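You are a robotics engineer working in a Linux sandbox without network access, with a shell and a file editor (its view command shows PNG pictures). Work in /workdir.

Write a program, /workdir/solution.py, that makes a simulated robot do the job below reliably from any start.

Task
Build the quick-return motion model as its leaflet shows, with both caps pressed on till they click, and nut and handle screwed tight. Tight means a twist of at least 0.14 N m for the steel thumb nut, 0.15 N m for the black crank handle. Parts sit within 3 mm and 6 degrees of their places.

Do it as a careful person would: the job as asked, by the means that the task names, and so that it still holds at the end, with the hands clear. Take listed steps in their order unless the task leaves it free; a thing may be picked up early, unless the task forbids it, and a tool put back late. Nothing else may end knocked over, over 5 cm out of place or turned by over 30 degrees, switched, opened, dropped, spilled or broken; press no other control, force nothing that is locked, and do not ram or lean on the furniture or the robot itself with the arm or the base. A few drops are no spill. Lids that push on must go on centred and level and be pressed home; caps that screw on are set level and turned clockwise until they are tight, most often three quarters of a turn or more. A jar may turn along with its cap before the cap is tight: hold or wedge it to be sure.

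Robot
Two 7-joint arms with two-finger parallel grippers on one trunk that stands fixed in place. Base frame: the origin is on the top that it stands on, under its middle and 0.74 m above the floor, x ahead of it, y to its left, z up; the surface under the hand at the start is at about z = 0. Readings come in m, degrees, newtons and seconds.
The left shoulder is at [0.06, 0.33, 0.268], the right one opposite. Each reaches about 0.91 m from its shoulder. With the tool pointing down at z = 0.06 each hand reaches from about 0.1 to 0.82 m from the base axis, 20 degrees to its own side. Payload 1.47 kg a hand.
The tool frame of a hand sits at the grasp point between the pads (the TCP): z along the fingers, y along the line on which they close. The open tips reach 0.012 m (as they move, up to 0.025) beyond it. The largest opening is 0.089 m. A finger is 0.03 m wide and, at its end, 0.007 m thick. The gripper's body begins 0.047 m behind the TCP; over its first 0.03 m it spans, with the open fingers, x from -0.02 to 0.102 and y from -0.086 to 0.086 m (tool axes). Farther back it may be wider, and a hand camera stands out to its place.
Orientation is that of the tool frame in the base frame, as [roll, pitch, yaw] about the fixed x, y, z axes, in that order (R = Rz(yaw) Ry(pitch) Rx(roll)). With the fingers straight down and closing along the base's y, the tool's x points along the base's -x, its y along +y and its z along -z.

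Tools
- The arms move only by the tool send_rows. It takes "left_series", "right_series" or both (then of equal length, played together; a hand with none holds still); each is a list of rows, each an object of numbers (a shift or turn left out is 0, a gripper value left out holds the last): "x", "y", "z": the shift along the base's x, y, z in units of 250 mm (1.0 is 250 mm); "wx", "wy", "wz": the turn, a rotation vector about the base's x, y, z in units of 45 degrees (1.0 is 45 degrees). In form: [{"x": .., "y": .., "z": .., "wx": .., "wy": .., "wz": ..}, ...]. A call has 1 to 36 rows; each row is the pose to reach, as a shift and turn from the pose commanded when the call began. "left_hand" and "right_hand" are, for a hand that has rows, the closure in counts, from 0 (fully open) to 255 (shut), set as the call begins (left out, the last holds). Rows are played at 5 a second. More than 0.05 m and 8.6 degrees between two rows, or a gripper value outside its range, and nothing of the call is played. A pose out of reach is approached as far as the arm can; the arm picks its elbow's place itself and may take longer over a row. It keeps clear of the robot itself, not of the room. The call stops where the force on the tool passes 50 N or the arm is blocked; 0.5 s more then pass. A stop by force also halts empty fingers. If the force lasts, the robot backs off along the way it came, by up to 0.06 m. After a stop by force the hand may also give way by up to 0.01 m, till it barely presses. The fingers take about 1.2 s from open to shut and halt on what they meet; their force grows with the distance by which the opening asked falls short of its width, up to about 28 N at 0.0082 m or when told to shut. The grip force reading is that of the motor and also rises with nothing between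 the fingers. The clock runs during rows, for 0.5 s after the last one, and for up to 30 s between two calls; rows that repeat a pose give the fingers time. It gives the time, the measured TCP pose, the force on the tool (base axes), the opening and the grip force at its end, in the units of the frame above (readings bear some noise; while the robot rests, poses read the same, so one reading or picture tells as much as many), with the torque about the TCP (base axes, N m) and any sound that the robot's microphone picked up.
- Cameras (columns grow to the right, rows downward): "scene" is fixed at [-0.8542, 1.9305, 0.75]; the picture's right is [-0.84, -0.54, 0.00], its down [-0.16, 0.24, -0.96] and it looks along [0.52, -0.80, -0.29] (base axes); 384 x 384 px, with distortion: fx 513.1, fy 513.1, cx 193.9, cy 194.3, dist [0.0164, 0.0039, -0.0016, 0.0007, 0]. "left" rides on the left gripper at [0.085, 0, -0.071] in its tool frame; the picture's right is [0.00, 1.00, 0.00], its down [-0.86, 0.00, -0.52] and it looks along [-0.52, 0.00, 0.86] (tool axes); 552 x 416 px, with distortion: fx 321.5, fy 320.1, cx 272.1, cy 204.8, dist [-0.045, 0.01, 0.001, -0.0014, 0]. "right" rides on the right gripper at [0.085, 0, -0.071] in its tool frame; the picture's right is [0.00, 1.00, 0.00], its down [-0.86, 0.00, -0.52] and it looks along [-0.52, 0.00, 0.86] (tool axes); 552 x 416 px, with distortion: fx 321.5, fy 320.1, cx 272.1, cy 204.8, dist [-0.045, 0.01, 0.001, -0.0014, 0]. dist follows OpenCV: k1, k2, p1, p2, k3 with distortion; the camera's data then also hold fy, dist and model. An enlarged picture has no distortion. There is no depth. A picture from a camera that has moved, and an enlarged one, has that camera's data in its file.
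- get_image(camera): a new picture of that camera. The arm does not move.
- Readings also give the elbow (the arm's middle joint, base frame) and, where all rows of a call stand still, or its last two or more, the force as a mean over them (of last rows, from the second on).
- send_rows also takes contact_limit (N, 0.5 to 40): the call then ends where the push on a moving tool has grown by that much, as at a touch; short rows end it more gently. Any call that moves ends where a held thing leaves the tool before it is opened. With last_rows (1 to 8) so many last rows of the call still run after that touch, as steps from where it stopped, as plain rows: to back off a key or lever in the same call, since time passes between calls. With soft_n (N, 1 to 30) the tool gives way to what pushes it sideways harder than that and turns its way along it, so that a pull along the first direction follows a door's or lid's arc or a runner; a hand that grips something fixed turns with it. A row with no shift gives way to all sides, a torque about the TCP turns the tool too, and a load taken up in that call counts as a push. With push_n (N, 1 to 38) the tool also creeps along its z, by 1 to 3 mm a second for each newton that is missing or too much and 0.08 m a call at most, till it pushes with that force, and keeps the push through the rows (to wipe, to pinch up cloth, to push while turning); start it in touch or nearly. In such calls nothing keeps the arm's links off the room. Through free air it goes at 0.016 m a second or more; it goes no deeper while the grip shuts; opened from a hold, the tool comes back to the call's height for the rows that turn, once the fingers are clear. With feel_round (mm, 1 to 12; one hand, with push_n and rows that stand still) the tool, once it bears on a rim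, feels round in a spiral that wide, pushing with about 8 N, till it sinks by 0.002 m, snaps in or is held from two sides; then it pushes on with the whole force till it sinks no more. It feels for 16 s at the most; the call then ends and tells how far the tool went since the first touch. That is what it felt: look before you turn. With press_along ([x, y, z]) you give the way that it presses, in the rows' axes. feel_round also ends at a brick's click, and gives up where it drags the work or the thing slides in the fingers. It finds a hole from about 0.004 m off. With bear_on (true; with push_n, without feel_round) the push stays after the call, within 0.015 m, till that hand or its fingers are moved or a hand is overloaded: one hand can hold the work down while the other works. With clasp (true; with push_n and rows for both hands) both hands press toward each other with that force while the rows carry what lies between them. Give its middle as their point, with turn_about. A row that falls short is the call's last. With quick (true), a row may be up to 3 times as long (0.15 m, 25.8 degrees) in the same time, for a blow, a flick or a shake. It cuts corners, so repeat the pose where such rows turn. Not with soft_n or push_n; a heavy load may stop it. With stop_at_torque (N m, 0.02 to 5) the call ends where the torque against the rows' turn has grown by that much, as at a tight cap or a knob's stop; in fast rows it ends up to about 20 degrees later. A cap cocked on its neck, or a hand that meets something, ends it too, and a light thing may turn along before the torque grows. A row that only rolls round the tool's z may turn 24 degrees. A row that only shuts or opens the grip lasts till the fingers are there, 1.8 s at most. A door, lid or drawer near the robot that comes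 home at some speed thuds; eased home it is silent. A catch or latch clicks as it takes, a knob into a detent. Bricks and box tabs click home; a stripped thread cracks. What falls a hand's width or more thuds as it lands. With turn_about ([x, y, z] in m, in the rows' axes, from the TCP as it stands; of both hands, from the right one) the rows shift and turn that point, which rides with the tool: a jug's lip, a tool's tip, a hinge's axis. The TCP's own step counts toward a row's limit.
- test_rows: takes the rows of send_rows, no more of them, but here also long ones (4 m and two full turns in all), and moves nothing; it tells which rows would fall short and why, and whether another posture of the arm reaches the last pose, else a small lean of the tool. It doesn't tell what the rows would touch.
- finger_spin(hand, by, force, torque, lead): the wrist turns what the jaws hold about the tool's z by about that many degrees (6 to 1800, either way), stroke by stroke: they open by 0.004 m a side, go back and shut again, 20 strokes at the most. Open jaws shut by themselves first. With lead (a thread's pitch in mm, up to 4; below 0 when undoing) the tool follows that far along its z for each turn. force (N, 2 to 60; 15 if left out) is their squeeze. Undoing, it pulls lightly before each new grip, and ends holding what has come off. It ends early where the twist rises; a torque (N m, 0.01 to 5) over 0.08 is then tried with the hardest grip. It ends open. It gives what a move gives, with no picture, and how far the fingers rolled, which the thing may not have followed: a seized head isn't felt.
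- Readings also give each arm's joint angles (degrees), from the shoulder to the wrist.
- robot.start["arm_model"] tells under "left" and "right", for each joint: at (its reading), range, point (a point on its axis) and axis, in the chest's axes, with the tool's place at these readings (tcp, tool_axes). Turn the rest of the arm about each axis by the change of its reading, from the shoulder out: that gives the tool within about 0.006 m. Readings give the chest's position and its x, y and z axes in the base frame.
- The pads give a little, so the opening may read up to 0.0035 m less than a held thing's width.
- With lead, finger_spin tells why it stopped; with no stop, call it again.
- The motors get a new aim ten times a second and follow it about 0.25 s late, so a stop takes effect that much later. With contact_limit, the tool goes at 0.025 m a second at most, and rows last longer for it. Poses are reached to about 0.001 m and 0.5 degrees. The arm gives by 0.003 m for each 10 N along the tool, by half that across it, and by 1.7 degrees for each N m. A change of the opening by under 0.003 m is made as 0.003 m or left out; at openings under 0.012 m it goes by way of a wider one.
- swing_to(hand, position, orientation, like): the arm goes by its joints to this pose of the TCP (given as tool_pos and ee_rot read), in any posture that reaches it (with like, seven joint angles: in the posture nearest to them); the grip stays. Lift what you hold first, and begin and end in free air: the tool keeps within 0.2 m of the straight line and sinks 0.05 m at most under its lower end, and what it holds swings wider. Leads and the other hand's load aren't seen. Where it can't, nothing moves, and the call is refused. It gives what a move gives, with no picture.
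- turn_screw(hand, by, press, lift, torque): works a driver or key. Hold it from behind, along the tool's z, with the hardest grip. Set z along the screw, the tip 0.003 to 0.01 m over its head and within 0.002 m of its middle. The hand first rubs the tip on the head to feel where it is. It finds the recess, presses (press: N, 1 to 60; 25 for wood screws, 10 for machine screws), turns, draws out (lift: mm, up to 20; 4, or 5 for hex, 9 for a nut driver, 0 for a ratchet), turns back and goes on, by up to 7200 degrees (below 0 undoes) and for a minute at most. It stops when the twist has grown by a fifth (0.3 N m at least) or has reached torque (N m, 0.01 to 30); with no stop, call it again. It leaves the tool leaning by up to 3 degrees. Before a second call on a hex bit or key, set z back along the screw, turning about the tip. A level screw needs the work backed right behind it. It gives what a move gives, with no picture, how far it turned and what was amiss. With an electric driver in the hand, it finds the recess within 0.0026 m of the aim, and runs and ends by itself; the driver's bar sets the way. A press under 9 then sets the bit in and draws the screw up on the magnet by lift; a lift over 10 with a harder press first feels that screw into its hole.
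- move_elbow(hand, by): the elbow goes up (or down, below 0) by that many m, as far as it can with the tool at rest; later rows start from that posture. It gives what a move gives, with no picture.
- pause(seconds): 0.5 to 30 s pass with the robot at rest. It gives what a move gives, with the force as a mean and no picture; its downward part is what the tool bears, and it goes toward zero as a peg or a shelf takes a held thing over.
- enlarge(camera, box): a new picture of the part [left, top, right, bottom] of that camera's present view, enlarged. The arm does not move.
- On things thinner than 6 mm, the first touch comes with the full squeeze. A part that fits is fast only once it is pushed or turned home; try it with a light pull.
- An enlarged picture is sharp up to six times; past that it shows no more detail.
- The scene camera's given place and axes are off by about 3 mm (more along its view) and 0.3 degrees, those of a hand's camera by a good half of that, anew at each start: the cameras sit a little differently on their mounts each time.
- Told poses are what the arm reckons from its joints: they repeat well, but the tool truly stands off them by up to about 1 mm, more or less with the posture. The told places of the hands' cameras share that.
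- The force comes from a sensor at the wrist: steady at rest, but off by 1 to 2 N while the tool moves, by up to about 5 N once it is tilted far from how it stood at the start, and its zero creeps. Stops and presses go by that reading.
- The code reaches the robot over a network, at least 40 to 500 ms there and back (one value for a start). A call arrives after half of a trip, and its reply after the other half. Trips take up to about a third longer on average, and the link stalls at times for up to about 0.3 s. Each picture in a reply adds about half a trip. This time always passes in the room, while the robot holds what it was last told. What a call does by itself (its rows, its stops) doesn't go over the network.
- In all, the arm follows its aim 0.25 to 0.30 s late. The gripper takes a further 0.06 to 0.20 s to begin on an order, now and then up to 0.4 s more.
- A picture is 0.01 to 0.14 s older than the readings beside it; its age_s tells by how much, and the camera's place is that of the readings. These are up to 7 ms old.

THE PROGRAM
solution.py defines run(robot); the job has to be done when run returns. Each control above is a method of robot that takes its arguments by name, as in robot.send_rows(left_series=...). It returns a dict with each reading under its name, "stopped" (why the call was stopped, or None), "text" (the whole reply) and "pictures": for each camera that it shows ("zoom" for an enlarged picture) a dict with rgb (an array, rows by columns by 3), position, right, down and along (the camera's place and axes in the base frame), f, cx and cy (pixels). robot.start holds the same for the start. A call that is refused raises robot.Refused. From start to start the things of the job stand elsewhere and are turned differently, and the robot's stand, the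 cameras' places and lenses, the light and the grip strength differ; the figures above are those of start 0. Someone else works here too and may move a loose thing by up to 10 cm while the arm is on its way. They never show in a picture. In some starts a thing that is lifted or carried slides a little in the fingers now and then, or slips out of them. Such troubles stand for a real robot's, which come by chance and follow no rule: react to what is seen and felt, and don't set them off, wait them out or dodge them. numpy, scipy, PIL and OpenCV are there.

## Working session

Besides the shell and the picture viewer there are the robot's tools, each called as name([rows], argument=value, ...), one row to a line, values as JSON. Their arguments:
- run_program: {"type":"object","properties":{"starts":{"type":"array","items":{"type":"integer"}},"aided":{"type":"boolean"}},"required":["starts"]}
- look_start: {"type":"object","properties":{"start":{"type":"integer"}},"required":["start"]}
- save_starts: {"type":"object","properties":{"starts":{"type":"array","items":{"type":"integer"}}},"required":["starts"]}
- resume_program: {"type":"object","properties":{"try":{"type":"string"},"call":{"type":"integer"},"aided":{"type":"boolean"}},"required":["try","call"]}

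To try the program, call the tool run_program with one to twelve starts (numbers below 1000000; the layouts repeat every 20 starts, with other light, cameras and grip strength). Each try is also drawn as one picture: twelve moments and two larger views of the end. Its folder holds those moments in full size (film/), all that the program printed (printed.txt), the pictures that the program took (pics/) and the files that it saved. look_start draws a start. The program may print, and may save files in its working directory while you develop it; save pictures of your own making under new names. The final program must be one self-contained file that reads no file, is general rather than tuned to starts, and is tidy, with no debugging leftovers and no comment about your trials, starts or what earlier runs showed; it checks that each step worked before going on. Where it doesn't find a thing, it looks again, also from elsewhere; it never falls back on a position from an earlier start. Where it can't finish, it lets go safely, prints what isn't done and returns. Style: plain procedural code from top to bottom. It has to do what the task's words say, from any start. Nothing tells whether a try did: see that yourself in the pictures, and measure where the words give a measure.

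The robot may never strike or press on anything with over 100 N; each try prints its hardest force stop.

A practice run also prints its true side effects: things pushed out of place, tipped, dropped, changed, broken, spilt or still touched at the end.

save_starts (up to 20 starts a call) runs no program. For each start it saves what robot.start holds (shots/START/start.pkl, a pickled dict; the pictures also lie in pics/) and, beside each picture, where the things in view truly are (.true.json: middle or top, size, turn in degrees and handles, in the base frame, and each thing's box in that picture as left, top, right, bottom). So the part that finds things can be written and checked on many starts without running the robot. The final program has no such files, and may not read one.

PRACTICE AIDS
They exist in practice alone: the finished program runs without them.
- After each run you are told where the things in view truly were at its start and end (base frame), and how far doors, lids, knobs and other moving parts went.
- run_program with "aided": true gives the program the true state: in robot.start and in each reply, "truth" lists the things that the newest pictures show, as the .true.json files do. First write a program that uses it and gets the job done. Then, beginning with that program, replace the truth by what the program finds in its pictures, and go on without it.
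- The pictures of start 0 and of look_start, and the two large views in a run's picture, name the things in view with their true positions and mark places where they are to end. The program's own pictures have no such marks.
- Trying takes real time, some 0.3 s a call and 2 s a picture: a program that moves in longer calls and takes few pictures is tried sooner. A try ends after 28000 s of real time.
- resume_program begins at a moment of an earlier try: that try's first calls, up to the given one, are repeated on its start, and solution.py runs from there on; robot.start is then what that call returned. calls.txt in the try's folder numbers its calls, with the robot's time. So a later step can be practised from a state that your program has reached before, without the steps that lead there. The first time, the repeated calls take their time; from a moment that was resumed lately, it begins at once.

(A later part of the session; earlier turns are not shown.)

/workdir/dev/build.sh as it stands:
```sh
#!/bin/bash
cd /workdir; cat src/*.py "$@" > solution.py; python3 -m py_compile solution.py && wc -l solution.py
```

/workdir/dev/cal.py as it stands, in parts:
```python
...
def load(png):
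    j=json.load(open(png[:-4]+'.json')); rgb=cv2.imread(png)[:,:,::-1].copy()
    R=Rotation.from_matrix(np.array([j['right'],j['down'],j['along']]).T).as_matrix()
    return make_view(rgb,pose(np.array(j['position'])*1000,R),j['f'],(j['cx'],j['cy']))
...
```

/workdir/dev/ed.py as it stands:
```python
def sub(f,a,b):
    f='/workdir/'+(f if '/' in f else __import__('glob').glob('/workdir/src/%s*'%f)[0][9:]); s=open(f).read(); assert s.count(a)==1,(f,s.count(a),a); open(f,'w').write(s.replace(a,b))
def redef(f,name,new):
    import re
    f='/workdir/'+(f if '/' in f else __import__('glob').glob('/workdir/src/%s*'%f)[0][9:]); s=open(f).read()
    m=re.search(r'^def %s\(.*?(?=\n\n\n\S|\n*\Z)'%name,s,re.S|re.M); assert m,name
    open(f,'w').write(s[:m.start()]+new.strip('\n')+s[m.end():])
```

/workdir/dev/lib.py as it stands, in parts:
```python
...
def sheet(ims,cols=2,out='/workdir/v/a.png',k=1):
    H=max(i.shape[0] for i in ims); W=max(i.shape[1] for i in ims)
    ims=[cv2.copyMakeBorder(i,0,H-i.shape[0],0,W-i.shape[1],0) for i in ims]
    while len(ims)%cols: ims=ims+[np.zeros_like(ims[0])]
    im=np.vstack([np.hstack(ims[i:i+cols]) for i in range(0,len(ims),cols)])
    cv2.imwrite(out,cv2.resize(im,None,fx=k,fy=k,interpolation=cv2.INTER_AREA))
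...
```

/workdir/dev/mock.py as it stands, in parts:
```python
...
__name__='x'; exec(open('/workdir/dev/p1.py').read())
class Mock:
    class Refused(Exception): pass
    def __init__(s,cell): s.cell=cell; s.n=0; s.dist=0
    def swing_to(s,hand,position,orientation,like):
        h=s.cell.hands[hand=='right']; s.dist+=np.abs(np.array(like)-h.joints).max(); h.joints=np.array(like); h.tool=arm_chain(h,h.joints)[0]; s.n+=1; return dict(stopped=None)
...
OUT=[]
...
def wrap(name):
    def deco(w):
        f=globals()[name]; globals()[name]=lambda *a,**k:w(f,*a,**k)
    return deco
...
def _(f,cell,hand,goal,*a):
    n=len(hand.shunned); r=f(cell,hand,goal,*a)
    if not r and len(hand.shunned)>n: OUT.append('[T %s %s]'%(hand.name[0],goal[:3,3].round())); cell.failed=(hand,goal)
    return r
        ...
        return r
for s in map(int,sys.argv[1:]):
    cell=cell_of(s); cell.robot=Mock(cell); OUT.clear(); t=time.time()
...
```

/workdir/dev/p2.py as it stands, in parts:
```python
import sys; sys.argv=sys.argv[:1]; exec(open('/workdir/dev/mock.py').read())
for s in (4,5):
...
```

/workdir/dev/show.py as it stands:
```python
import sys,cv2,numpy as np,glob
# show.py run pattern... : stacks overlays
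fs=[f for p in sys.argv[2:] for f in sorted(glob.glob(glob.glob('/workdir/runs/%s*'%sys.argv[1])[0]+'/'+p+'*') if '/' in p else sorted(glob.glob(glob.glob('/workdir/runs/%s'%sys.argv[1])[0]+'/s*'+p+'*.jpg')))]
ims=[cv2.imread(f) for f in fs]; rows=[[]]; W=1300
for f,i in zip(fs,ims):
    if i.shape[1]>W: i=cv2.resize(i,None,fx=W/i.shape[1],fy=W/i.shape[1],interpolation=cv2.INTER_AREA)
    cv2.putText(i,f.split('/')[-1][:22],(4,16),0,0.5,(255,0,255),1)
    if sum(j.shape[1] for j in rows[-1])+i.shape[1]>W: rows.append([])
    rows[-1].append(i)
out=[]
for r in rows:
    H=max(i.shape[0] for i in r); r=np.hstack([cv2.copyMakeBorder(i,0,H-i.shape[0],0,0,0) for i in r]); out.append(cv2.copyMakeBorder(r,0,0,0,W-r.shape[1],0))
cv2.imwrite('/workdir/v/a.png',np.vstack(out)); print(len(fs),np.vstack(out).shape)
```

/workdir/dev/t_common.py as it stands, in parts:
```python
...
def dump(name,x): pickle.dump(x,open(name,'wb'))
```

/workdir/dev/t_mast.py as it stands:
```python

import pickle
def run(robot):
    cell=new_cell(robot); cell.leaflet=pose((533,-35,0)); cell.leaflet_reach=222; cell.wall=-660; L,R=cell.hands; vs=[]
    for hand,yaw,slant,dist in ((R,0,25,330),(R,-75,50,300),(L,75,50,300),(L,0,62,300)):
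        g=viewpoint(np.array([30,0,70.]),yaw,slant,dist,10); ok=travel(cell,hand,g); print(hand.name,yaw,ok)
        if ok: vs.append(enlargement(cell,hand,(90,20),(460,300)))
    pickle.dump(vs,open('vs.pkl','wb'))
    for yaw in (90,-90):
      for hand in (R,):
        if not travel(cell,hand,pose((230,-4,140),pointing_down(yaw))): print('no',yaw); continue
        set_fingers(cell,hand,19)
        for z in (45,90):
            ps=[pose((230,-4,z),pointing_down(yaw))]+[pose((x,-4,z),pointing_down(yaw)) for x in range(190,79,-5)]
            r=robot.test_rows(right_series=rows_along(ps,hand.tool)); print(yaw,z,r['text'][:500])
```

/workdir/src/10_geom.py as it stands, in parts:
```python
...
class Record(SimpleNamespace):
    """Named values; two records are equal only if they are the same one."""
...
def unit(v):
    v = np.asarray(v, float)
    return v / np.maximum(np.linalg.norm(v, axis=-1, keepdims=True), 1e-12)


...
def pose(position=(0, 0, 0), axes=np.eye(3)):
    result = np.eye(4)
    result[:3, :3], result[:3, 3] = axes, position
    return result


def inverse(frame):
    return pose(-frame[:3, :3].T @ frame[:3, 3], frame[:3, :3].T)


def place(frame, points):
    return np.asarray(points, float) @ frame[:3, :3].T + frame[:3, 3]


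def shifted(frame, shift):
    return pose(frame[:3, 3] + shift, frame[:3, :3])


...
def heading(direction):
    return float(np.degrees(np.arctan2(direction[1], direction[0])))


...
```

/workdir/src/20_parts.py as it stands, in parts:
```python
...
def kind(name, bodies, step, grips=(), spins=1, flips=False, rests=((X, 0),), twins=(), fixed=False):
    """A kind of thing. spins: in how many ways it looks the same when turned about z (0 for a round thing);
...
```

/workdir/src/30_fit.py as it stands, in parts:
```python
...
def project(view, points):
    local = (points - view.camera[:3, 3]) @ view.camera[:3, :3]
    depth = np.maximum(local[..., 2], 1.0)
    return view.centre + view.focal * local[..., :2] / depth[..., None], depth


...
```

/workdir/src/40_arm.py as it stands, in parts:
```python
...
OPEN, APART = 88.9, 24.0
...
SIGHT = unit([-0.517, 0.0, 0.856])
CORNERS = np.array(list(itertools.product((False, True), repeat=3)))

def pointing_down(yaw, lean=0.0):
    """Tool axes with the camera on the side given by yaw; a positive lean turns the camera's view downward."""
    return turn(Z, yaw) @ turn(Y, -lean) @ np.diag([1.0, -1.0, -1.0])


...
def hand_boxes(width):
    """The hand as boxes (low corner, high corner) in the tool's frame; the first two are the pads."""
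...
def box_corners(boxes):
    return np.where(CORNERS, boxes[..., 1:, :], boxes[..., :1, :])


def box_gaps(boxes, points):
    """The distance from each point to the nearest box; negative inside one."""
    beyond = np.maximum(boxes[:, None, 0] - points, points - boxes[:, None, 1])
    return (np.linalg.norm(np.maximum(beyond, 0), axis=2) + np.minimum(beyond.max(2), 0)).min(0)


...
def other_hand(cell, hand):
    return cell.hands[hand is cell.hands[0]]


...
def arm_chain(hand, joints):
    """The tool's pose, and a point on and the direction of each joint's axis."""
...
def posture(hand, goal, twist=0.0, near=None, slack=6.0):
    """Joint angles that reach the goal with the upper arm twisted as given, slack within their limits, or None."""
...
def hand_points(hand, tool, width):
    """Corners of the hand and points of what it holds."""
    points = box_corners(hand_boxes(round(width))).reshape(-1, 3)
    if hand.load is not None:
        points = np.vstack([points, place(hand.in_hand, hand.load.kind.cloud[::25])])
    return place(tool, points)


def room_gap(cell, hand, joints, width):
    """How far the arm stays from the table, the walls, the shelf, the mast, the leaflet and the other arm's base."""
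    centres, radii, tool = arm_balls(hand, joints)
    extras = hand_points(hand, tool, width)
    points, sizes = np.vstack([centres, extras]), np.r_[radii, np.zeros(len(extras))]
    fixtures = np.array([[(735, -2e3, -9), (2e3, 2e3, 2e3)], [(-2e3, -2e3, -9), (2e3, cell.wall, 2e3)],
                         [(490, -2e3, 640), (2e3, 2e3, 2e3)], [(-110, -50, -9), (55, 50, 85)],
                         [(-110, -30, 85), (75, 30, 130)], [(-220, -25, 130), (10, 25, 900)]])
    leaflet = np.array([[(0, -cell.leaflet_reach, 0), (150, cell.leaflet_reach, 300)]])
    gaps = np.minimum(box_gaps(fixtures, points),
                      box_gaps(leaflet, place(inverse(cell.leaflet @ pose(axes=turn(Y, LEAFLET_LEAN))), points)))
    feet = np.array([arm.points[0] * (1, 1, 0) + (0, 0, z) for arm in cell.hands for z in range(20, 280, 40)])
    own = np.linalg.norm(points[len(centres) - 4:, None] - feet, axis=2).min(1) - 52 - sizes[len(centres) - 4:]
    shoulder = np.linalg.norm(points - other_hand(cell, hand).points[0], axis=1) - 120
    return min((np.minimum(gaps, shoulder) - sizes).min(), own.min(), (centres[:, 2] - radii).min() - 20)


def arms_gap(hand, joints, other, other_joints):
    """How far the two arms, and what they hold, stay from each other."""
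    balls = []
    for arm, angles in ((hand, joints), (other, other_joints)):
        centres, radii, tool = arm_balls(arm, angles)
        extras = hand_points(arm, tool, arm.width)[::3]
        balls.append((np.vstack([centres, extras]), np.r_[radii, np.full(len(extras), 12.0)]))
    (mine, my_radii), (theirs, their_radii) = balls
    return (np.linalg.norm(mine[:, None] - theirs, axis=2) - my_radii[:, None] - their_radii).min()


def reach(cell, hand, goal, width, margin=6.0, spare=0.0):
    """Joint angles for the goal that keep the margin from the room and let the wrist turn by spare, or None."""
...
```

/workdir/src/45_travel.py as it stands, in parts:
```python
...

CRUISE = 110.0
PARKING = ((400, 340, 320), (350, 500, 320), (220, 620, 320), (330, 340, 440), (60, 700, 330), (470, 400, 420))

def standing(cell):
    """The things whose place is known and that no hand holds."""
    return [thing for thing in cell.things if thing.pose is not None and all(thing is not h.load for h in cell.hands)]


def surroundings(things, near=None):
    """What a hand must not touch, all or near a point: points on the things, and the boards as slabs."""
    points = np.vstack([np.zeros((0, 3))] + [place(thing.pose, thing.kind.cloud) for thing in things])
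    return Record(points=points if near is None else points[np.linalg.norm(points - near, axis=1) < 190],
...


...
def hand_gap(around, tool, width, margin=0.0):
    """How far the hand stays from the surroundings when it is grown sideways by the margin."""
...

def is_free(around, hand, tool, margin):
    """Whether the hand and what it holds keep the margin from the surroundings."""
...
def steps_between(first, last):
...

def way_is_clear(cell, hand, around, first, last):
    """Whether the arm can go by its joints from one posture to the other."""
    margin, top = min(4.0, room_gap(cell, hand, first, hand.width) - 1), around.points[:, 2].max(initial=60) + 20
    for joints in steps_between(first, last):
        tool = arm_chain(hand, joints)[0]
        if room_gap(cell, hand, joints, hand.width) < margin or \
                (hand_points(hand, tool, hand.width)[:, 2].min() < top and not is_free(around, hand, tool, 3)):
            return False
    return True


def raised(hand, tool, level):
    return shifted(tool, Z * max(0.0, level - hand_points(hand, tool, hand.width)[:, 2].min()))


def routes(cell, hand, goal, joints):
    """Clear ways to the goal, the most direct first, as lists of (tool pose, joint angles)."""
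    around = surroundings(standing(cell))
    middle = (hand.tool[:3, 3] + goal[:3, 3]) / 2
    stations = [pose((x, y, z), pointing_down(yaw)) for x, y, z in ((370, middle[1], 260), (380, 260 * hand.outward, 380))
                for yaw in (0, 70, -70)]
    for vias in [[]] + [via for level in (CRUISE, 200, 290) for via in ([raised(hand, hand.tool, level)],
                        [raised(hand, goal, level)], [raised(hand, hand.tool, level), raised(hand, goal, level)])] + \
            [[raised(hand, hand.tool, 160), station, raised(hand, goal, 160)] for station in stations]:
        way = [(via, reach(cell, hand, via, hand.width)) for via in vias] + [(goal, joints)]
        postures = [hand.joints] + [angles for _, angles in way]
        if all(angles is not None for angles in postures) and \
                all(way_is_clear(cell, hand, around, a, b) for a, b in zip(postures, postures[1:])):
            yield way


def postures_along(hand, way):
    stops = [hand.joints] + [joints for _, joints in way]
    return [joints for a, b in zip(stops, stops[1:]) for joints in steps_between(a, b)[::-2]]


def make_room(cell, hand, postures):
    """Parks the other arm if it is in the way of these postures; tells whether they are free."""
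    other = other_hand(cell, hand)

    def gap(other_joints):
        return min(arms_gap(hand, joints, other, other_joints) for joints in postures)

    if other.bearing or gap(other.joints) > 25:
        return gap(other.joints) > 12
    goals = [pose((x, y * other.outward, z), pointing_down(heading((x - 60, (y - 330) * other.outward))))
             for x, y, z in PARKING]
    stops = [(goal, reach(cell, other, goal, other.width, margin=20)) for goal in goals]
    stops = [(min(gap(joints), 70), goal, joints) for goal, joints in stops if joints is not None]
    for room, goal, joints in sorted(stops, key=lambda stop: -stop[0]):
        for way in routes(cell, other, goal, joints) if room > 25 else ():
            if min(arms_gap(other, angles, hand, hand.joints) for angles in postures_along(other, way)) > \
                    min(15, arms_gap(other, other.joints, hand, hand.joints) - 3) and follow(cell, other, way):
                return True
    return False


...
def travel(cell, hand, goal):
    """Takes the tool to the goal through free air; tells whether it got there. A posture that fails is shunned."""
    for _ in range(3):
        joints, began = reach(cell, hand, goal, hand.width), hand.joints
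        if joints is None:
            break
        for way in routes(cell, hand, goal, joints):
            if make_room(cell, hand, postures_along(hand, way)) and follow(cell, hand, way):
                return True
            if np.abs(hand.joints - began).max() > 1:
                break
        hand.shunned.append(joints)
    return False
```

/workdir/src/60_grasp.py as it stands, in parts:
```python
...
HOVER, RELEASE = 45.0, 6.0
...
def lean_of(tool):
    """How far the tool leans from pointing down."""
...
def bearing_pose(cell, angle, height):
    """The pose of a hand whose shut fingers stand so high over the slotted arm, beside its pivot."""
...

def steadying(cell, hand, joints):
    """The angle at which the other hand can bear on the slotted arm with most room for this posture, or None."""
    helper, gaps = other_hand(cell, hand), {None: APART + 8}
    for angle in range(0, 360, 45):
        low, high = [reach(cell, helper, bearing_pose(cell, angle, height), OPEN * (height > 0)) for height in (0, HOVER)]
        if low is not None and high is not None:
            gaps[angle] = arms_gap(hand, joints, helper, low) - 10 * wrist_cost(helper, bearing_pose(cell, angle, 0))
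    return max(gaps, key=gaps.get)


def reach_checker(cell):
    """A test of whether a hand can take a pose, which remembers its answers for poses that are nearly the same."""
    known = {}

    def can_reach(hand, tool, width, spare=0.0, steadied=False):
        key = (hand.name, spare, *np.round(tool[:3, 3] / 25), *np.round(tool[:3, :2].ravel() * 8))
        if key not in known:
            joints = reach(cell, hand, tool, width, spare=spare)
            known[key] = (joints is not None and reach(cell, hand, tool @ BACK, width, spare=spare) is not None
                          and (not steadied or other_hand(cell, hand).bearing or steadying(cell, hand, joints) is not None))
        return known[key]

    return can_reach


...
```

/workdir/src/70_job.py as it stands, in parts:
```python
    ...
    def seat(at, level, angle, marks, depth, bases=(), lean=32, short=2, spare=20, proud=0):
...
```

run_program(starts=[8], aided=true)

```text
start 8: the program crashed; ended at 14 s after 5 calls; force stops 0; side effects: none; picture: runs/025_start8/film.png
truly, at the start (base frame, m): motion board middle [0.254, -0.035, 0.028], turned -178.0 degrees; blue crank wheel middle [0.291, 0.273, 0.027], turned 97.0 degrees; orange timing pin middle [0.278, 0.196, 0.026], turned 25.0 degrees; yellow slotted arm middle [0.356, 0.363, 0.03], turned 0.0 degrees; brass slide block middle [0.459, 0.415, 0.009], turned -155.0 degrees; guide rail middle [0.268, -0.254, 0.015], turned -91.0 degrees; guide rail middle [0.187, -0.341, 0.015], turned -33.0 degrees; green ram middle [0.472, -0.475, 0.03], turned 32.0 degrees; black link middle [0.251, -0.432, 0.021], turned -1.0 degrees; curved red arrow middle [0.438, -0.272, 0.014], turned -133.0 degrees; double red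 arrow middle [0.362, -0.399, 0.014], turned -91.0 degrees; white push cap middle [0.505, 0.334, 0.015], turned -172.0 degrees; white push cap middle [0.167, 0.206, 0.007], turned -71.0 degrees; steel thumb nut middle [0.236, 0.162, 0.015], turned -43.0 degrees; black crank handle middle [0.453, 0.278, 0.019], turned -33.0 degrees; parts board middle [0.356, 0.275, 0.014], turned -90.0 degrees
truly, at the end (base frame, m): motion board middle [0.254, -0.035, 0.028], turned -178.0 degrees; blue crank wheel middle [0.291, 0.273, 0.027], turned 97.0 degrees; orange timing pin middle [0.278, 0.196, 0.026], turned 25.0 degrees; yellow slotted arm middle [0.356, 0.363, 0.03], turned 0.0 degrees; brass slide block middle [0.459, 0.415, 0.009], turned -155.0 degrees; guide rail middle [0.268, -0.254, 0.015], turned -91.0 degrees; guide rail middle [0.187, -0.341, 0.015], turned -33.0 degrees; green ram middle [0.472, -0.475, 0.03], turned 32.0 degrees; black link middle [0.251, -0.432, 0.021], turned -1.0 degrees; curved red arrow middle [0.438, -0.272, 0.014], turned -133.0 degrees; double red arrow middle [0.362, -0.399, 0.014], turned -91.0 degrees; white push cap middle [0.505, 0.334, 0.015], turned -172.0 degrees; white push cap middle [0.167, 0.206, 0.007], turned -71.0 degrees; steel thumb nut middle [0.236, 0.162, 0.015], turned -43.0 degrees; black crank handle middle [0.453, 0.278, 0.019], turned -33.0 degrees; parts board middle [0.338, -0.355, 0.009], turned -91.0 degrees
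right 0 True
right -75 False
left 75 False
left 0 True
Traceback (most recent call last):
  File "solution.py", line 2210, in run
    pickle.dump(vs,open('vs.pkl','wb'))
    ~~~~~~~~~~~^^^^^^^^^^^^^^^^^^^^^^^^
_pickle.PicklingError: Can't pickle <class '<run_path>.Record'>: import of module '<run_path>' failed
```

```bash
cd /workdir && python3 - <<'EOF'
exec(open('/workdir/dev/ed.py').read())
sub('dev/t_mast.py',"pickle.dump(vs,","pickle.dump([vars(v) for v in vs],")
sub('dev/t_mast.py',"((R,0,25,330),(R,-75,50,300),(L,75,50,300),(L,0,62,300))","((R,0,25,330),(R,-40,50,300),(L,40,50,300),(L,0,62,300))")
EOF
dev/build.sh dev/t_mast.py
```

```text
2217 solution.py
```

run_program(starts=[8], aided=true)

```text
start 8: the program ran to its end; ended at 34 s after 18 calls; force stops 0; side effects: none; picture: runs/026_start8/film.png
truly, at the start (base frame, m): motion board middle [0.254, -0.035, 0.028], turned -178.0 degrees; blue crank wheel middle [0.291, 0.273, 0.027], turned 97.0 degrees; orange timing pin middle [0.278, 0.196, 0.026], turned 25.0 degrees; yellow slotted arm middle [0.356, 0.363, 0.03], turned 0.0 degrees; brass slide block middle [0.459, 0.415, 0.009], turned -155.0 degrees; guide rail middle [0.268, -0.254, 0.015], turned -91.0 degrees; guide rail middle [0.187, -0.341, 0.015], turned -33.0 degrees; green ram middle [0.472, -0.475, 0.03], turned 32.0 degrees; black link middle [0.251, -0.432, 0.021], turned -1.0 degrees; curved red arrow middle [0.438, -0.272, 0.014], turned -133.0 degrees; double red arrow middle [0.362, -0.399, 0.014], turned -91.0 degrees; white push cap middle [0.505, 0.334, 0.015], turned -172.0 degrees; white push cap middle [0.167, 0.206, 0.007], turned -71.0 degrees; steel thumb nut middle [0.236, 0.162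, 0.015], turned -43.0 degrees; black crank handle middle [0.453, 0.278, 0.019], turned -33.0 degrees; parts board middle [0.356, 0.275, 0.014], turned -90.0 degrees
truly, at the end (base frame, m): motion board middle [0.254, -0.035, 0.028], turned -178.0 degrees; blue crank wheel middle [0.291, 0.273, 0.027], turned 97.0 degrees; orange timing pin middle [0.278, 0.196, 0.026], turned 25.0 degrees; yellow slotted arm middle [0.356, 0.363, 0.03], turned 0.0 degrees; brass slide block middle [0.459, 0.415, 0.009], turned -155.0 degrees; guide rail middle [0.268, -0.254, 0.015], turned -91.0 degrees; guide rail middle [0.187, -0.341, 0.015], turned -33.0 degrees; green ram middle [0.472, -0.475, 0.03], turned 32.0 degrees; black link middle [0.251, -0.432, 0.021], turned -1.0 degrees; curved red arrow middle [0.438, -0.272, 0.014], turned -133.0 degrees; double red arrow middle [0.362, -0.399, 0.014], turned -91.0 degrees; white push cap middle [0.505, 0.334, 0.015], turned -172.0 degrees; white push cap middle [0.167, 0.206, 0.007], turned -71.0 degrees; steel thumb nut middle [0.236, 0.162, 0.015], turned -43.0 degrees; black crank handle middle [0.453, 0.278, 0.019], turned -33.0 degrees; parts board middle [0.356, 0.275, 0.014], turned -90.0 degrees
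right 0 True
right -40 True
left 40 True
left 0 True
90 45 right hand would fall short: row 22, 23, 24 (row 22: the arm would meet the robot's body; short by 0.005 m and 0.0 degrees; no clear posture reaches the last pose from here; it does with the tool turned by [11.0, 11.0, 0.0] degrees about the base axes)
90 90 every row is in reach
-90 45 right hand would fall short: row 22, 23, 24 (row 22: the arm would meet the robot's body; short by 0.005 m and 0.0 degrees; no clear posture reaches the last pose from here; it does with the tool turned by [11.0, 11.0, 0.0] degrees about the base axes)
-90 90 every row is in reach
```

```bash
cd /workdir && cat > /tmp/v.py <<'EOF'
exec(open('/workdir/dev/lib.py').read())
vs=[Record(**v) for v in pickle.load(open('runs/026_start8/vs.pkl','rb'))]; ims=[]
boxes=np.array([[(-110,-50,0),(55,50,85)],[(-110,-30,85),(75,30,130)]],float)
for v in vs:
    im=np.ascontiguousarray(v.rgb[:,:,::-1]).astype(np.uint8)
    for b in boxes:
        p=project(v,box_corners(b))[0].astype(int)
        for i in range(8):
            for k in (1,2,4):
                if not i&k: cv2.line(im,tuple(map(int,p[i])),tuple(map(int,p[i|k])),(0,0,255),1)
    ims.append(im)
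sheet(ims)
EOF
python3 /tmp/v.py
```

```text
(no output)
```

View /workdir/v/a.png

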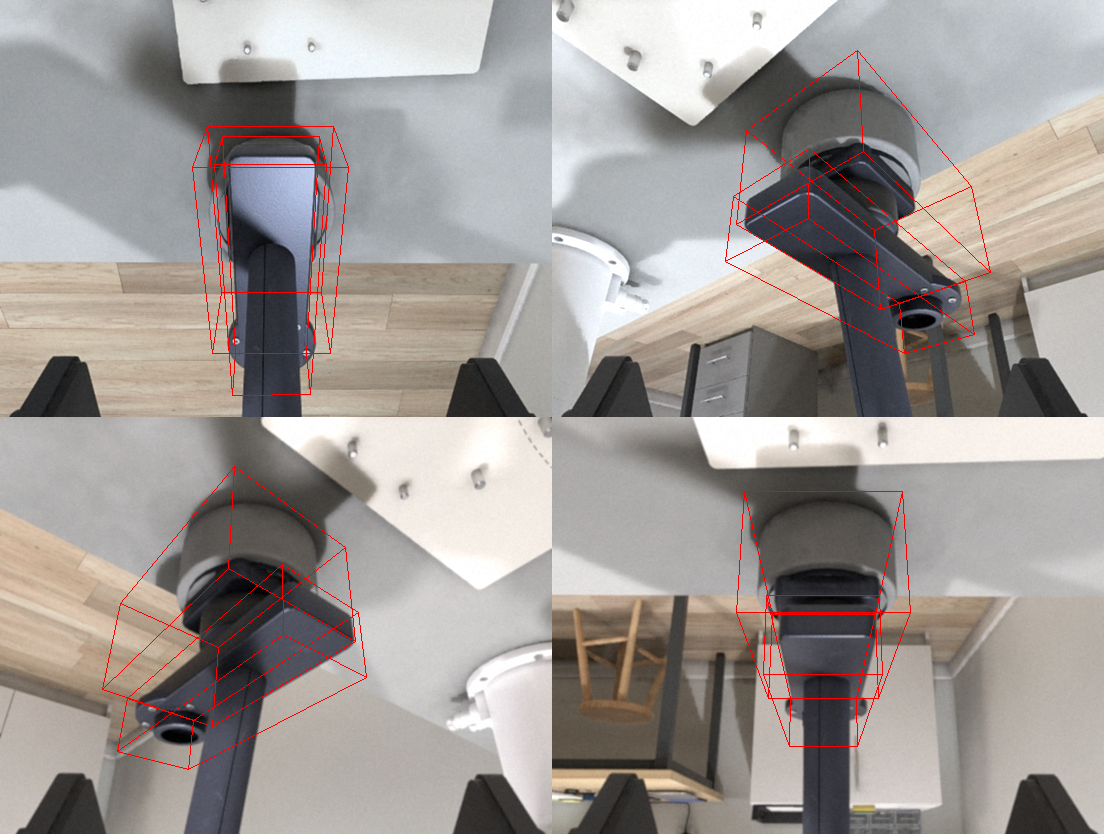

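```bash
cd /workdir && cat > /tmp/v.py <<'EOF'
exec(open('/workdir/dev/lib.py').read())
vs=[Record(**v) for v in pickle.load(open('runs/026_start8/vs.pkl','rb'))]
def tri(obs):
    A=np.zeros((3,3)); b=np.zeros(3)
    for i,p in obs:
        v=vs[i]; d=unit(np.r_[(np.array(p)-v.centre)/v.focal,1]@v.camera[:3,:3].T); P=np.eye(3)-np.outer(d,d); A+=P; b+=P@v.camera[:3,3]
    return np.linalg.solve(A,b)
print(tri([(0,(232,157)),(3,(231,219)),(1,(194,220))]),tri([(0,(314,157)),(3,(314,219)),(2,(354,222))]))
print('bottom',tri([(3,(231,190)),(1,(196,205))]), 'pole',tri([(0,(264,245)),(3,(274,262)),(1,(293,257))]))
EOF
python3 /tmp/v.py; grep -ho "head pan, tilt: \[[^]]*\]" -r runs/02*/log.txt | sort | uniq -c | sort -rn | head -5; python3 -c "
import pickle
for s in range(20): print(pickle.load(open(f'/workdir/shots/{s}/start.pkl','rb')).get('head pan, tilt'),end=' ')"
```

```text
[ 70.15  21.73 105.32] [ 71.86 -24.14 106.86]
bottom [69.65 22.28 90.44] pole [  9.15   0.61 107.87]
     14 head pan, tilt: [-7.6, 68.8]
      6 head pan, tilt: [-8.3, 59.7]
None None None None None None None None None None None None None None None [-7.6, 68.8] [-8.3, 59.7] None None None 
```

```bash
cd /workdir && python3 - <<'EOF'
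exec(open('/workdir/dev/ed.py').read())
sub('40','''                         [(490, -2e3, 640), (2e3, 2e3, 2e3)], [(-110, -50, -9), (55, 50, 85)],
                         [(-110, -30, 85), (75, 30, 130)], [(-220, -25, 130), (10, 25, 900)]])''','''                         [(490, -2e3, 640), (2e3, 2e3, 2e3)], [(-110, -50, -9), (52, 50, 88)],
                         [(-110, -28, 88), (72, 28, 108)], [(-220, -25, 108), (12, 25, 900)]])''')
sub('40','''    return min((np.minimum(gaps, shoulder) - sizes).min(), own.min(), (centres[:, 2] - radii).min() - 20)''','''    bar = box_gaps(hand_boxes(round(width)), place(inverse(tool), MAST_BAR))
    return min((np.minimum(gaps, shoulder) - sizes).min(), own.min(), bar.min(), (centres[:, 2] - radii).min() - 20)''')
sub('40','''CORNERS = np''','''MAST_BAR = np.array(list(itertools.product((16, 30, 44, 58, 72), range(-28, 29, 8), (88, 108))), float)
CORNERS = np''')
EOF
python3 dev/p3.py 14 RAIL | cut -c1-1800; python3 dev/show.py 019_start14 guide_rail; python3 -c "
import cv2
a=cv2.imread('v/a.png'); cv2.imwrite('v/a.png',cv2.resize(a,None,fx=.7,fy=.7,interpolation=cv2.INTER_AREA))"
```

```text
[ 318.37 -229.29   14.52] [0. 0. 1.] leaflet [536.86 -55.66] -0.5 wall -669.6724297234929
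[((0, 0, 'coll'), 234), ((0, 0, 'left', 'gap100'), 90), ((0, 0, 'left', 'gap60'), 2), ((0, 0, 'left', 'gap70'), 24), ((0, 0, 'left', 'gap80'), 36), ((0, 0, 'left', 'gap90'), 64), ((0, 0, 'right', 'gap100'), 118), ((0, 0, 'right', 'gap80'), 20), ((0, 0, 'right', 'gap90'), 78), ((15, 10, 'coll'), 394), ((15, 10, 'left', 'gap40'), 6), ((15, 10, 'left', 'gap50'), 6), ((15, 10, 'left', 'gap60'), 8), ((15, 10, 'left', 'gap70'), 6), ((15, 10, 'left', 'gap80'), 4), ((15, 10, 'left', 'gap90'), 16), ((15, 10, 'right', 'gap60'), 4), ((15, 10, 'right', 'gap70'), 4), ((15, 10, 'right', 'gap80'), 10), ((15, 10, 'right', 'gap90'), 16), ((15, 10, 'right', 'noik'), 12), ((15, 20, 'coll'), 400), ((15, 20, 'left', 'gap70'), 4), ((15, 20, 'left', 'gap80'), 4), ((15, 20, 'left', 'gap90'), 32), ((15, 20, 'right', 'gap80'), 3), ((15, 20, 'right', 'gap90'), 37), ((30, 30, 'coll'), 860), ((45, 40, 'coll'), 440), ((45, 50, 'coll'), 440), ((60, 60, 'coll'), 900)]
[ 174.31 -295.35    5.04] [ 1.    0.09 -0.  ] leaflet [536.86 -55.66] -0.5 wall -669.6724297234929
[((90, 0, 'coll'), 140), ((90, 0, 'left', 'gap-20'), 34), ((90, 0, 'left', 'gap-30'), 6), ((90, 0, 'right', 'noik'), 40), ((90, 10, 'coll'), 172), ((90, 10, 'left', 'gap0'), 4), ((90, 10, 'right', 'noik'), 4), ((90, 20, 'coll'), 172), ((90, 20, 'left', 'gap-30'), 4), ((90, 20, 'right', 'noik'), 4), ((90, 30, 'coll'), 344), ((90, 40, 'coll'), 176), ((90, 50, 'coll'), 176), ((90, 60, 'coll'), 360)]
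2 (1818, 1300, 3)
```

View /workdir/v/a.png

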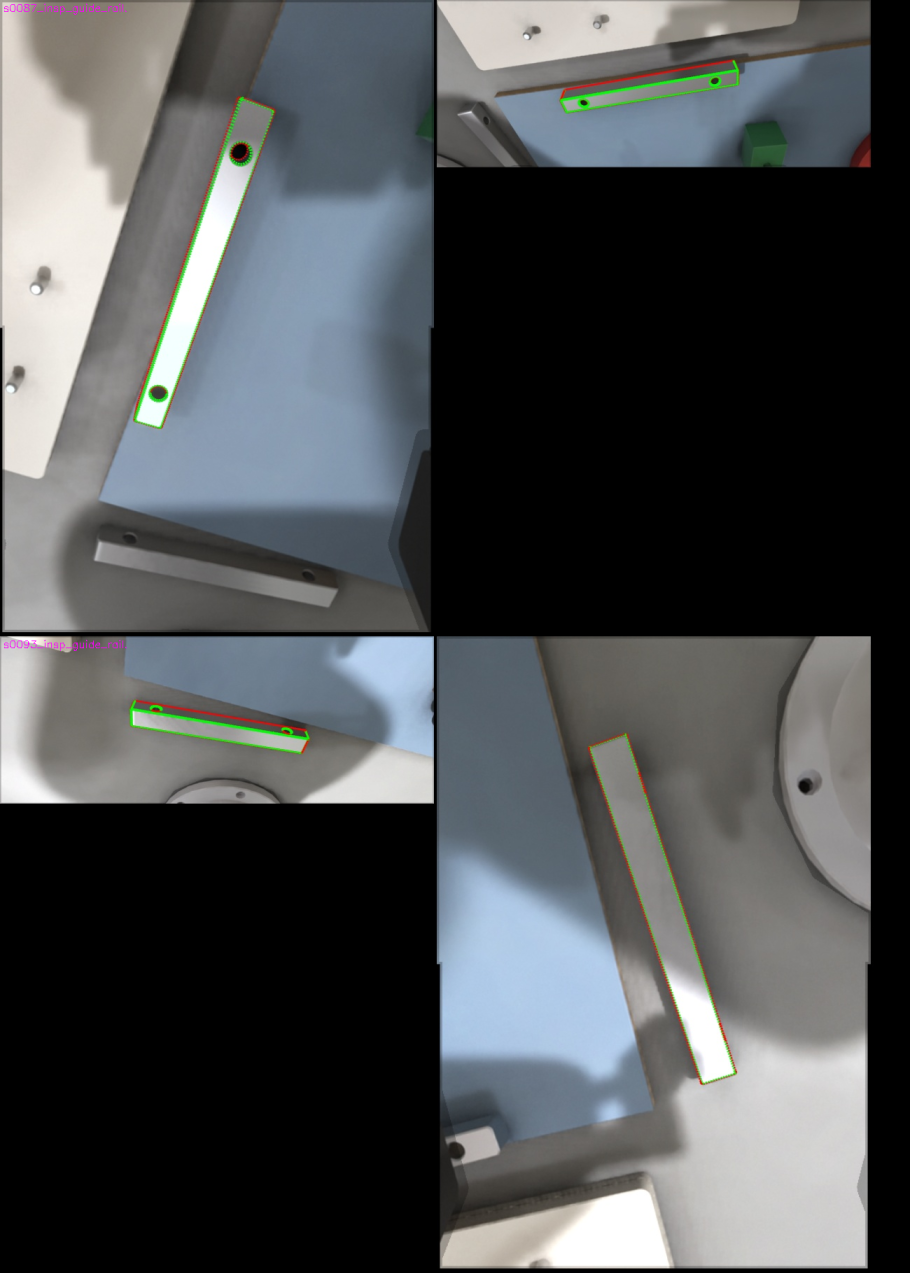

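```bash
cd /workdir && python3 - <<'EOF'
exec(open('/workdir/dev/ed.py').read())
sub('40','.points[0], axis=1) - 120','.points[0], axis=1) - 95')
sub('40','''        balls.append((np.vstack([centres, extras]), np.r_[radii, np.full(len(extras), 12.0)]))''','''        balls.append((np.vstack([centres[3:], extras]), np.r_[radii[3:], np.full(len(extras), 12.0)]))''')
sub('40','"""How far the two arms, and what they hold, stay from each other."""','"""How far the two arms beyond their shoulders, and what they hold, stay from each other."""')
sub('dev/mock.py',"""OUT.append('[T %s %s]'%(hand.name[0],goal[:3,3].round())); cell.failed=(hand,goal)""","""
        j=hand.shunned[n]; ws=list(routes(cell,hand,goal,j)); o=other_hand(cell,hand)
        OUT.append('[T%s %s]'%(hand.name[0],'noroute' if not ws else 'arm%.0f'%max(min(arms_gap(hand,q,o,o.joints) for q in postures_along(hand,w)) for w in ws))); cell.failed=(hand,goal)""")
EOF
(timeout 560 python3 dev/mock.py 2 3 7 8 > /tmp/m1.txt 2>&1 &) ; timeout 560 python3 dev/mock.py 14 10 18 0 > /tmp/m2.txt 2>&1; while pgrep -f mock.py >/dev/null; do sleep 2; done; cat /tmp/m1.txt /tmp/m2.txt | cut -c1-700
```

```text
2 68s 195 | whe l0.7 | pin | arm l1.2 | blo l4.3+11p15 | rai r0.8 | rai r1.1 | ram r0.7 | lin r2.2p15 | cap l0.7 | cap l3.9p90 lay 25 r0.6 [Tr arm-56] [Tr arm-32] [Tr arm-49] [Tr arm-36] [Tr arm8] [Tr arm-34] [Tr arm3] [Tr arm-23] [Tr arm-40] [Tr arm-21] [Tr arm-58] [Tr arm2] [Tr arm-0] [gap 52 4] 13s | han l0.4 | nut r0.9 | arr r1.7 lay 0 l1.0 l0.7 FAIL(0 at [340. 326.  14.]) 46s | arr r1.9
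3 380s 185 | whe r1.2 | pin l0.7 | arm l3.7+11 | blo l2.8 | rai r1.0 | rai r0.7 | ram l1.4 | lin l2.7 [Tr arm-76] [no steady_arm] [Tr arm-53] lay 5 l2.3 [Tl arm-17] [Tl arm-20] [Tl arm-11] [Tl arm-34] [Tl arm-36] [Tl arm-14] [Tl arm-49] [Tl arm-15] [Tl arm-71] [Tl arm-18] [Tl arm-53] [Tl arm-41] [Tl arm-1] [Tl arm-31] [Tl arm-46] [Tl arm-38] [Tl arm-59] [Tl arm6] [Tl arm2] [Tl arm-53] [Tl arm10] [Tl arm-38] 361s | cap l0.6 | cap l3.1p15 [Tl arm-15] [Tl arm-28] [Tl arm-4] [Tl arm-49] [Tl arm-12] [Tl arm-45] [Tl arm7] [Tl arm-60] [Tl arm-17] [Tl arm-25] [Tl arm3] [no line_up] [gap 90 -3] [gap 96 2] | han l1.5 | nut shove True [24.  9.  0.] l1.1+11 | arr r2.3+11 | arr r2.0
14 115s 333 | whe r2.0 | pin l0.7 | arm l1.0 | blo l2.7 | rai r1.2 | rai l3.8+11p90 r1.7 [gap 128 -16] | ram r1.0 | lin r1.7p15 [no line_up] [no check_seated] r1.1p15 lay 10 r1.3 FAIL(0 at [ 340. -320.   11.]) | cap l0.7 [Tl noroute] [no line_up] [NOLAY] FAIL(0 at [322. 288.  15.]) | cap shove False [0. 0. 0.] FAIL(0 at [339. 248.  15.]) | han shove True [ 5. 26.  0.] l1.9 lay 0 r1.2 FAIL(0 at [ 370. -290.   19.]) | nut l3.1p30 [Tl noroute] [no line_up] lay 10 r0.5 0 FAIL(0 at [ 370. -290.   15.]) | arr r1.3 lay 0 r1.1 FAIL(0 at [ 340. -330.   14.]) 45s | arr r1.6 lay 0 r1.1 FAIL(0 at [ 370. -320.   14.]) 32s
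10 147s 161 | whe r1.1 | pin l0.6 | arm l1.5 | blo l4.8p75 lay 10 r3.0 | rai r1.0 | rai r2.3p15 | ram r2.2p15 | lin r3.2p30 | cap l1.0 | cap l2.9+7 [Tl arm23] [Tl arm19] 132s | han l0.6 | nut l0.7 | arr r1.0 | arr r1.9
18 175s 170 | whe r1.4 | pin l0.5 | arm l3.6+11 | blo l2.8 | rai l2.0 | rai r1.8 | ram r1.0 | lin r3.2p30 | cap l0.8 | cap l5.2p180 lay 115 l4.1p90 25 l0.6 [Tl arm19] [Tl arm13] [Tl arm-0] 161s | han l0.4 | nut l0.6 | arr r1.4 | arr r2.4
0 28s 160 | whe l1.0 | pin [Tl noroute] l1.9p15 16s | arm l3.2+11 | blo l4.2 | rai r1.2 | rai r0.8 | ram r0.9 | lin r1.6p15 | cap l0.6 | cap l5.8p45 lay 25 r1.1 | han l0.4 | nut l0.2 | arr r1.3 | arr r1.9
```

```bash
cd /workdir && python3 - <<'EOF'
exec(open('/workdir/dev/ed.py').read())
redef('45','raised','''
def detours(hand, tool, joints):
    """Stops above the pose and toward the arm's own side, in the same posture, as lists of (tool pose, joint angles)."""
    lowest = hand_points(hand, tool, hand.width)[:, 2].min()
    shifts = [(level - lowest) * Z for level in (110, 200, 290) if level > lowest + 10]
    vias = [shifted(tool, shift) for shift in shifts + [(x, y * hand.outward, z) for x, y, z in ASIDE]]
    stops = [(via, posture(hand, via, near=joints)) for via in vias]
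    return [[]] + [[stop] for stop in stops if stop[1] is not None]
''')
redef('45','routes','''
def routes(cell, hand, goal, joints):
    """Clear ways to the goal, the most direct first, as lists of (tool pose, joint angles)."""
    around = surroundings(standing(cell))

    @functools.cache
    def is_clear(first, last):
        return way_is_clear(cell, hand, around, np.array(first), np.array(last))

    def ways():
        yield []
        leaves, comes = detours(hand, hand.tool, hand.joints), detours(hand, goal, joints)
        for i, k in sorted(itertools.product(range(len(leaves)), range(len(comes))), key=sum)[1:]:
            yield leaves[i] + comes[k]
        for (x, y, z), yaw in itertools.product(((370, 150, 260), (380, 300, 380)), (0, 70, -70)):
            station = pose((x, y * hand.outward, z), pointing_down(yaw))
            for leave, come in itertools.product(leaves[:3], comes[:3]):
                yield leave + [(station, posture(hand, station))] + come

    for vias in ways():
        postures = [hand.joints] + [angles for _, angles in vias] + [joints]
        if all(angles is not None for angles in postures) and \\
                all(is_clear(tuple(a), tuple(b)) for a, b in zip(postures, postures[1:])):
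            yield vias + [(goal, joints)]
''')
sub('45','CRUISE = 110.0\n','ASIDE = ((0, 110, 70), (90, 60, 110), (40, 240, 140))\n')
redef('45','way_is_clear','''
def way_is_clear(cell, hand, around, first, last):
    """Whether the arm can go by its joints from one posture to the other, past the other arm if that has to stay."""
    other, top = other_hand(cell, hand), around.points[:, 2].max(initial=60) + 20
    margin = min(4.0, room_gap(cell, hand, hand.joints, hand.width) - 1)
    for joints in steps_between(first, last):
        tool = arm_chain(hand, joints)[0]
        if room_gap(cell, hand, joints, hand.width) < margin or \\
                (other.bearing and arms_gap(hand, joints, other, other.joints) < APART / 2) or \\
                (hand_points(hand, tool, hand.width)[:, 2].min() < top and not is_free(around, hand, tool, 3)):
            return False
    return True
''')
sub('45','''    if other.bearing or gap(other.joints) > 25:
        return gap(other.joints) > 12
''','''    if other.bearing or gap(other.joints) > 25:
        return True
''')
sub('45','''        for way in routes(cell, hand, goal, joints):
            if make_room(cell, hand, postures_along''','''        for way in itertools.islice(routes(cell, hand, goal, joints), 6):
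            if make_room(cell, hand, postures_along''')
sub('45','for way in routes(cell, other, goal, joints) if room > 25 else ():','for way in itertools.islice(routes(cell, other, goal, joints), 12 * (room > 25)):')
redef('60','steadying','''
def bearing_postures(cell, hand):
    """The joint angles with which the hand can bear on the slotted arm, by the angle that it makes with the arm."""
    postures = {angle: reach(cell, hand, bearing_pose(cell, angle, 0), 0) for angle in range(0, 360, 45)
                if reach(cell, hand, bearing_pose(cell, angle, HOVER), OPEN) is not None}
    return {angle: joints for angle, joints in postures.items() if joints is not None}


def steadying(hand, joints, helper, postures):
    """The angle of the helper's bearing posture that leaves most room for the hand's posture, or None."""
    gaps = {angle: arms_gap(hand, joints, helper, bearing) for angle, bearing in postures.items()}
    return max((angle for angle in gaps if gaps[angle] > APART + 12), default=None,
               key=lambda angle: min(gaps[angle], 90) - abs(postures[angle][6]) / 10)
''')
sub('60','''    known = {}
''','''    known, bearings = {}, functools.cache(lambda helper: bearing_postures(cell, helper))
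''')
sub('60','''            joints = reach(cell, hand, tool, width, spare=spare)
''','''            joints, helper = reach(cell, hand, tool, width, spare=spare), other_hand(cell, hand)
''')
sub('60','''and (not steadied or other_hand(cell, hand).bearing or steadying(cell, hand, joints) is not None))''','''and (not steadied or helper.bearing or steadying(hand, joints, helper, bearings(helper)) is not None))''')
sub('70','steadying(cell, hand, joints)','steadying(hand, joints, helper, bearing_postures(cell, helper))')
sub('dev/mock.py',"for s in map(int","""if os.environ.get('PM'):
    @wrap('seating_now')
    def _(f,cell,hand,seat):
        r=f(cell,hand,seat)
        if r is None:
            for a in hand.load.kind.alike:
                t=seat.pose@a@inverse(hand.in_hand)
                if lean_of(t)<40: print(hand.name,t[:3,3],heading(t[:3,0]),lean_of(t),[[None if q is None else round(room_gap(cell,hand,q,hand.grip_width+6)) for q in [posture(hand,t@pose((0,0,-b)),tw) for tw in (0,35,-35,70,-70)]] for b in (0,45)],len(hand.shunned),hand_gap(surroundings(standing(cell)),t,hand.grip_width+6))
        return r
for s in map(int""")
sub('dev/mock.py',"class Mock:","import os\nclass Mock:")
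EOF
(PM=1 timeout 560 python3 dev/mock.py 2 3 7 > /tmp/m1.txt 2>&1 &) ; timeout 560 python3 dev/mock.py 14 10 18 8 > /tmp/m2.txt 2>&1; while pgrep -f mock.py >/dev/null; do sleep 2; done; cat /tmp/m1.txt /tmp/m2.txt | cut -c1-600 | head -30
```

```text
right [126.52  16.42  43.14] 92.34984323505428 0.15880969592799943 [[-5, -5, -5, -5, -5], [6, 6, 6, -5, 6]] 0 1.4454260343541492
right [126.51  16.46  43.14] -87.65015676494573 0.15880969592799943 [[-5, -5, -5, -5, -5], [6, 6, None, -5, None]] 0 1.4454260343537655
left [126.52  16.44  43.14] 92.34984323505428 0.15880969592799943 [[None, -5, None, -5, None], [None, 6, None, -4, 7]] 0 1.4454252342055796
left [126.52  16.44  43.14] -87.65015676494573 0.15880969592799943 [[-5, -5, -5, -5, -5], [6, 6, 6, -4, 7]] 0 1.4454252342055725
left [126.52  16.43  43.14] 92.34984323505428 0.15880969592799943 [[None, -5, None, -5, None], [None, 6, None, -4, 7]] 0 1.4454252501492242
left [126.52  16.45  43.14] -87.65015676494573 0.15880969592799943 [[-5, -5, -5, -5, -5], [6, 6, 6, -4, 7]] 0 1.445425250149075
left [126.52  16.43  43.14] 92.34984323505428 0.15880969592799943 [[None, -5, None, -5, None], [None, 6, None, -4, 7]] 0 1.4454252501467906
left [126.52  16.45  43.14] -87.65015676494573 0.15880969592799943 [[-5, -5, -5, -5, -5], [6, 6, 6, -4, 7]] 0 1.445425250146645
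left [126.52  16.43  43.14] 92.34984323505428 0.15880969592799943 [[None, -5, None, -5, None], [None, 6, None, -4, 7]] 0 1.44542525014678
left [126.52  16.45  43.14] -87.65015676494573 0.15880969592799943 [[-5, -5, -5, -5, -5], [6, 6, 6, -4, 7]] 0 1.4454252501466307
left [126.52  16.43  43.14] 92.34984323505428 0.15880969592799943 [[None, -5, None, -5, None], [None, 6, None, -4, 7]] 0 1.4454252501467941
left [126.52  16.45  43.14] -87.65015676494573 0.15880969592799943 [[-5, -5, -5, -5, -5], [6, 6, 6, -4, 7]] 0 1.445425250146645
left [126.52  16.43  43.14] 92.34984323505428 0.15880969592799943 [[None, -5, None, -5, None], [None, 6, None, -4, 7]] 0 1.4454252501467941
left [126.52  16.45  43.14] -87.65015676494573 0.15880969592799943 [[-5, -5, -5, -5, -5], [6, 6, 6, -4, 7]] 0 1.445425250146645
left [126.52  16.43  43.14] 92.34984323505428 0.15880969592799943 [[None, -5, None, -5, None], [None, 6, None, -4, 7]] 0 1.44542525014678
left [126.52  16.45  43.14] -87.65015676494573 0.15880969592799943 [[-5, -5, -5, -5, -5], [6, 6, 6, -4, 7]] 0 1.4454252501466307
2 58s 194 | whe l0.7 | pin | arm l1.2 | blo l4.3+11p15 | rai r0.8 | rai r1.1 | ram r0.7 | lin r2.2p15 | cap l0.7 | cap l3.9p90 lay 25 r0.6 | han l0.4 | nut r0.9 | arr r1.7 lay 0 l1.0 l0.7 FAIL(0 at [340. 326.  14.]) 47s | arr r1.9
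3 14s 171 | whe r1.2 | pin l0.7 | arm l3.7+11 | blo l2.8 | rai r1.0 | rai r0.7 | ram l1.4 | lin l2.7 | cap l0.6 | cap l3.1p15 [gap 90 -25] [gap 96 -7] | han l1.5 | nut shove True [24.  9.  0.] l1.1+11 | arr r2.3+11 | arr r2.0
7 15s 165 | whe r1.1 | pin l0.6 | arm l2.0 | blo l2.9 | rai r0.7 | rai r1.6 | ram l4.1p30 [gap -1 69] | lin r1.7p15 | cap l0.7 | cap r1.2 [gap 135 5] | han l0.6 | nut l0.5 | arr r2.6 | arr r1.9
14 15s 171 | whe r2.0 | pin l0.7 | arm l1.0 | blo l2.7 | rai r1.2 | rai l3.8+11p90 r1.7 [gap 128 -16] | ram r1.0 | lin r1.7p15 | cap l0.8 | cap r1.4 | han r1.5 | nut l2.7p30 lay 10 r0.3 | arr r1.1 | arr r1.8
10 19s 159 | whe r1.1 | pin l0.6 | arm l1.5 | blo l4.8p75 lay 10 r3.0 | rai r1.0 | rai r2.3p15 | ram r2.2p15 | lin r1.9p15 lay 10 shove False [0. 0. 0.] FAIL(0 at [440. 169.  11.]) | cap l1.0 | cap l2.9+7 | han l0.6 | nut l0.7 | arr r1.0 | arr r1.9
18 29s 166 | whe r1.4 | pin l0.5 | arm l3.6+11 | blo l2.8 | rai l2.0 | rai r1.8 | ram r1.0 | lin r3.2p30 | cap l0.8 | cap l5.2p180 lay 115 l4.1p90 25 l0.6 16s | han l0.4 | nut l0.6 | arr r1.4 | arr r2.4
8 68s 204 | whe l1.2 | pin l0.7 | arm l1.0 | blo l4.6+11 | rai r0.9 | rai l2.9p15 [gap -1 82] | ram r0.7 | lin r2.6p15 | cap l0.6 | cap r5.7p180 [gap -7 94] lay 115 l4.0p90 25 r1.4 12s | han l0.4 | nut l0.7 | arr r0.8 lay 0 r0.7 FAIL(0 at [ 310. -325.   14.]) 45s | arr r1.8
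```

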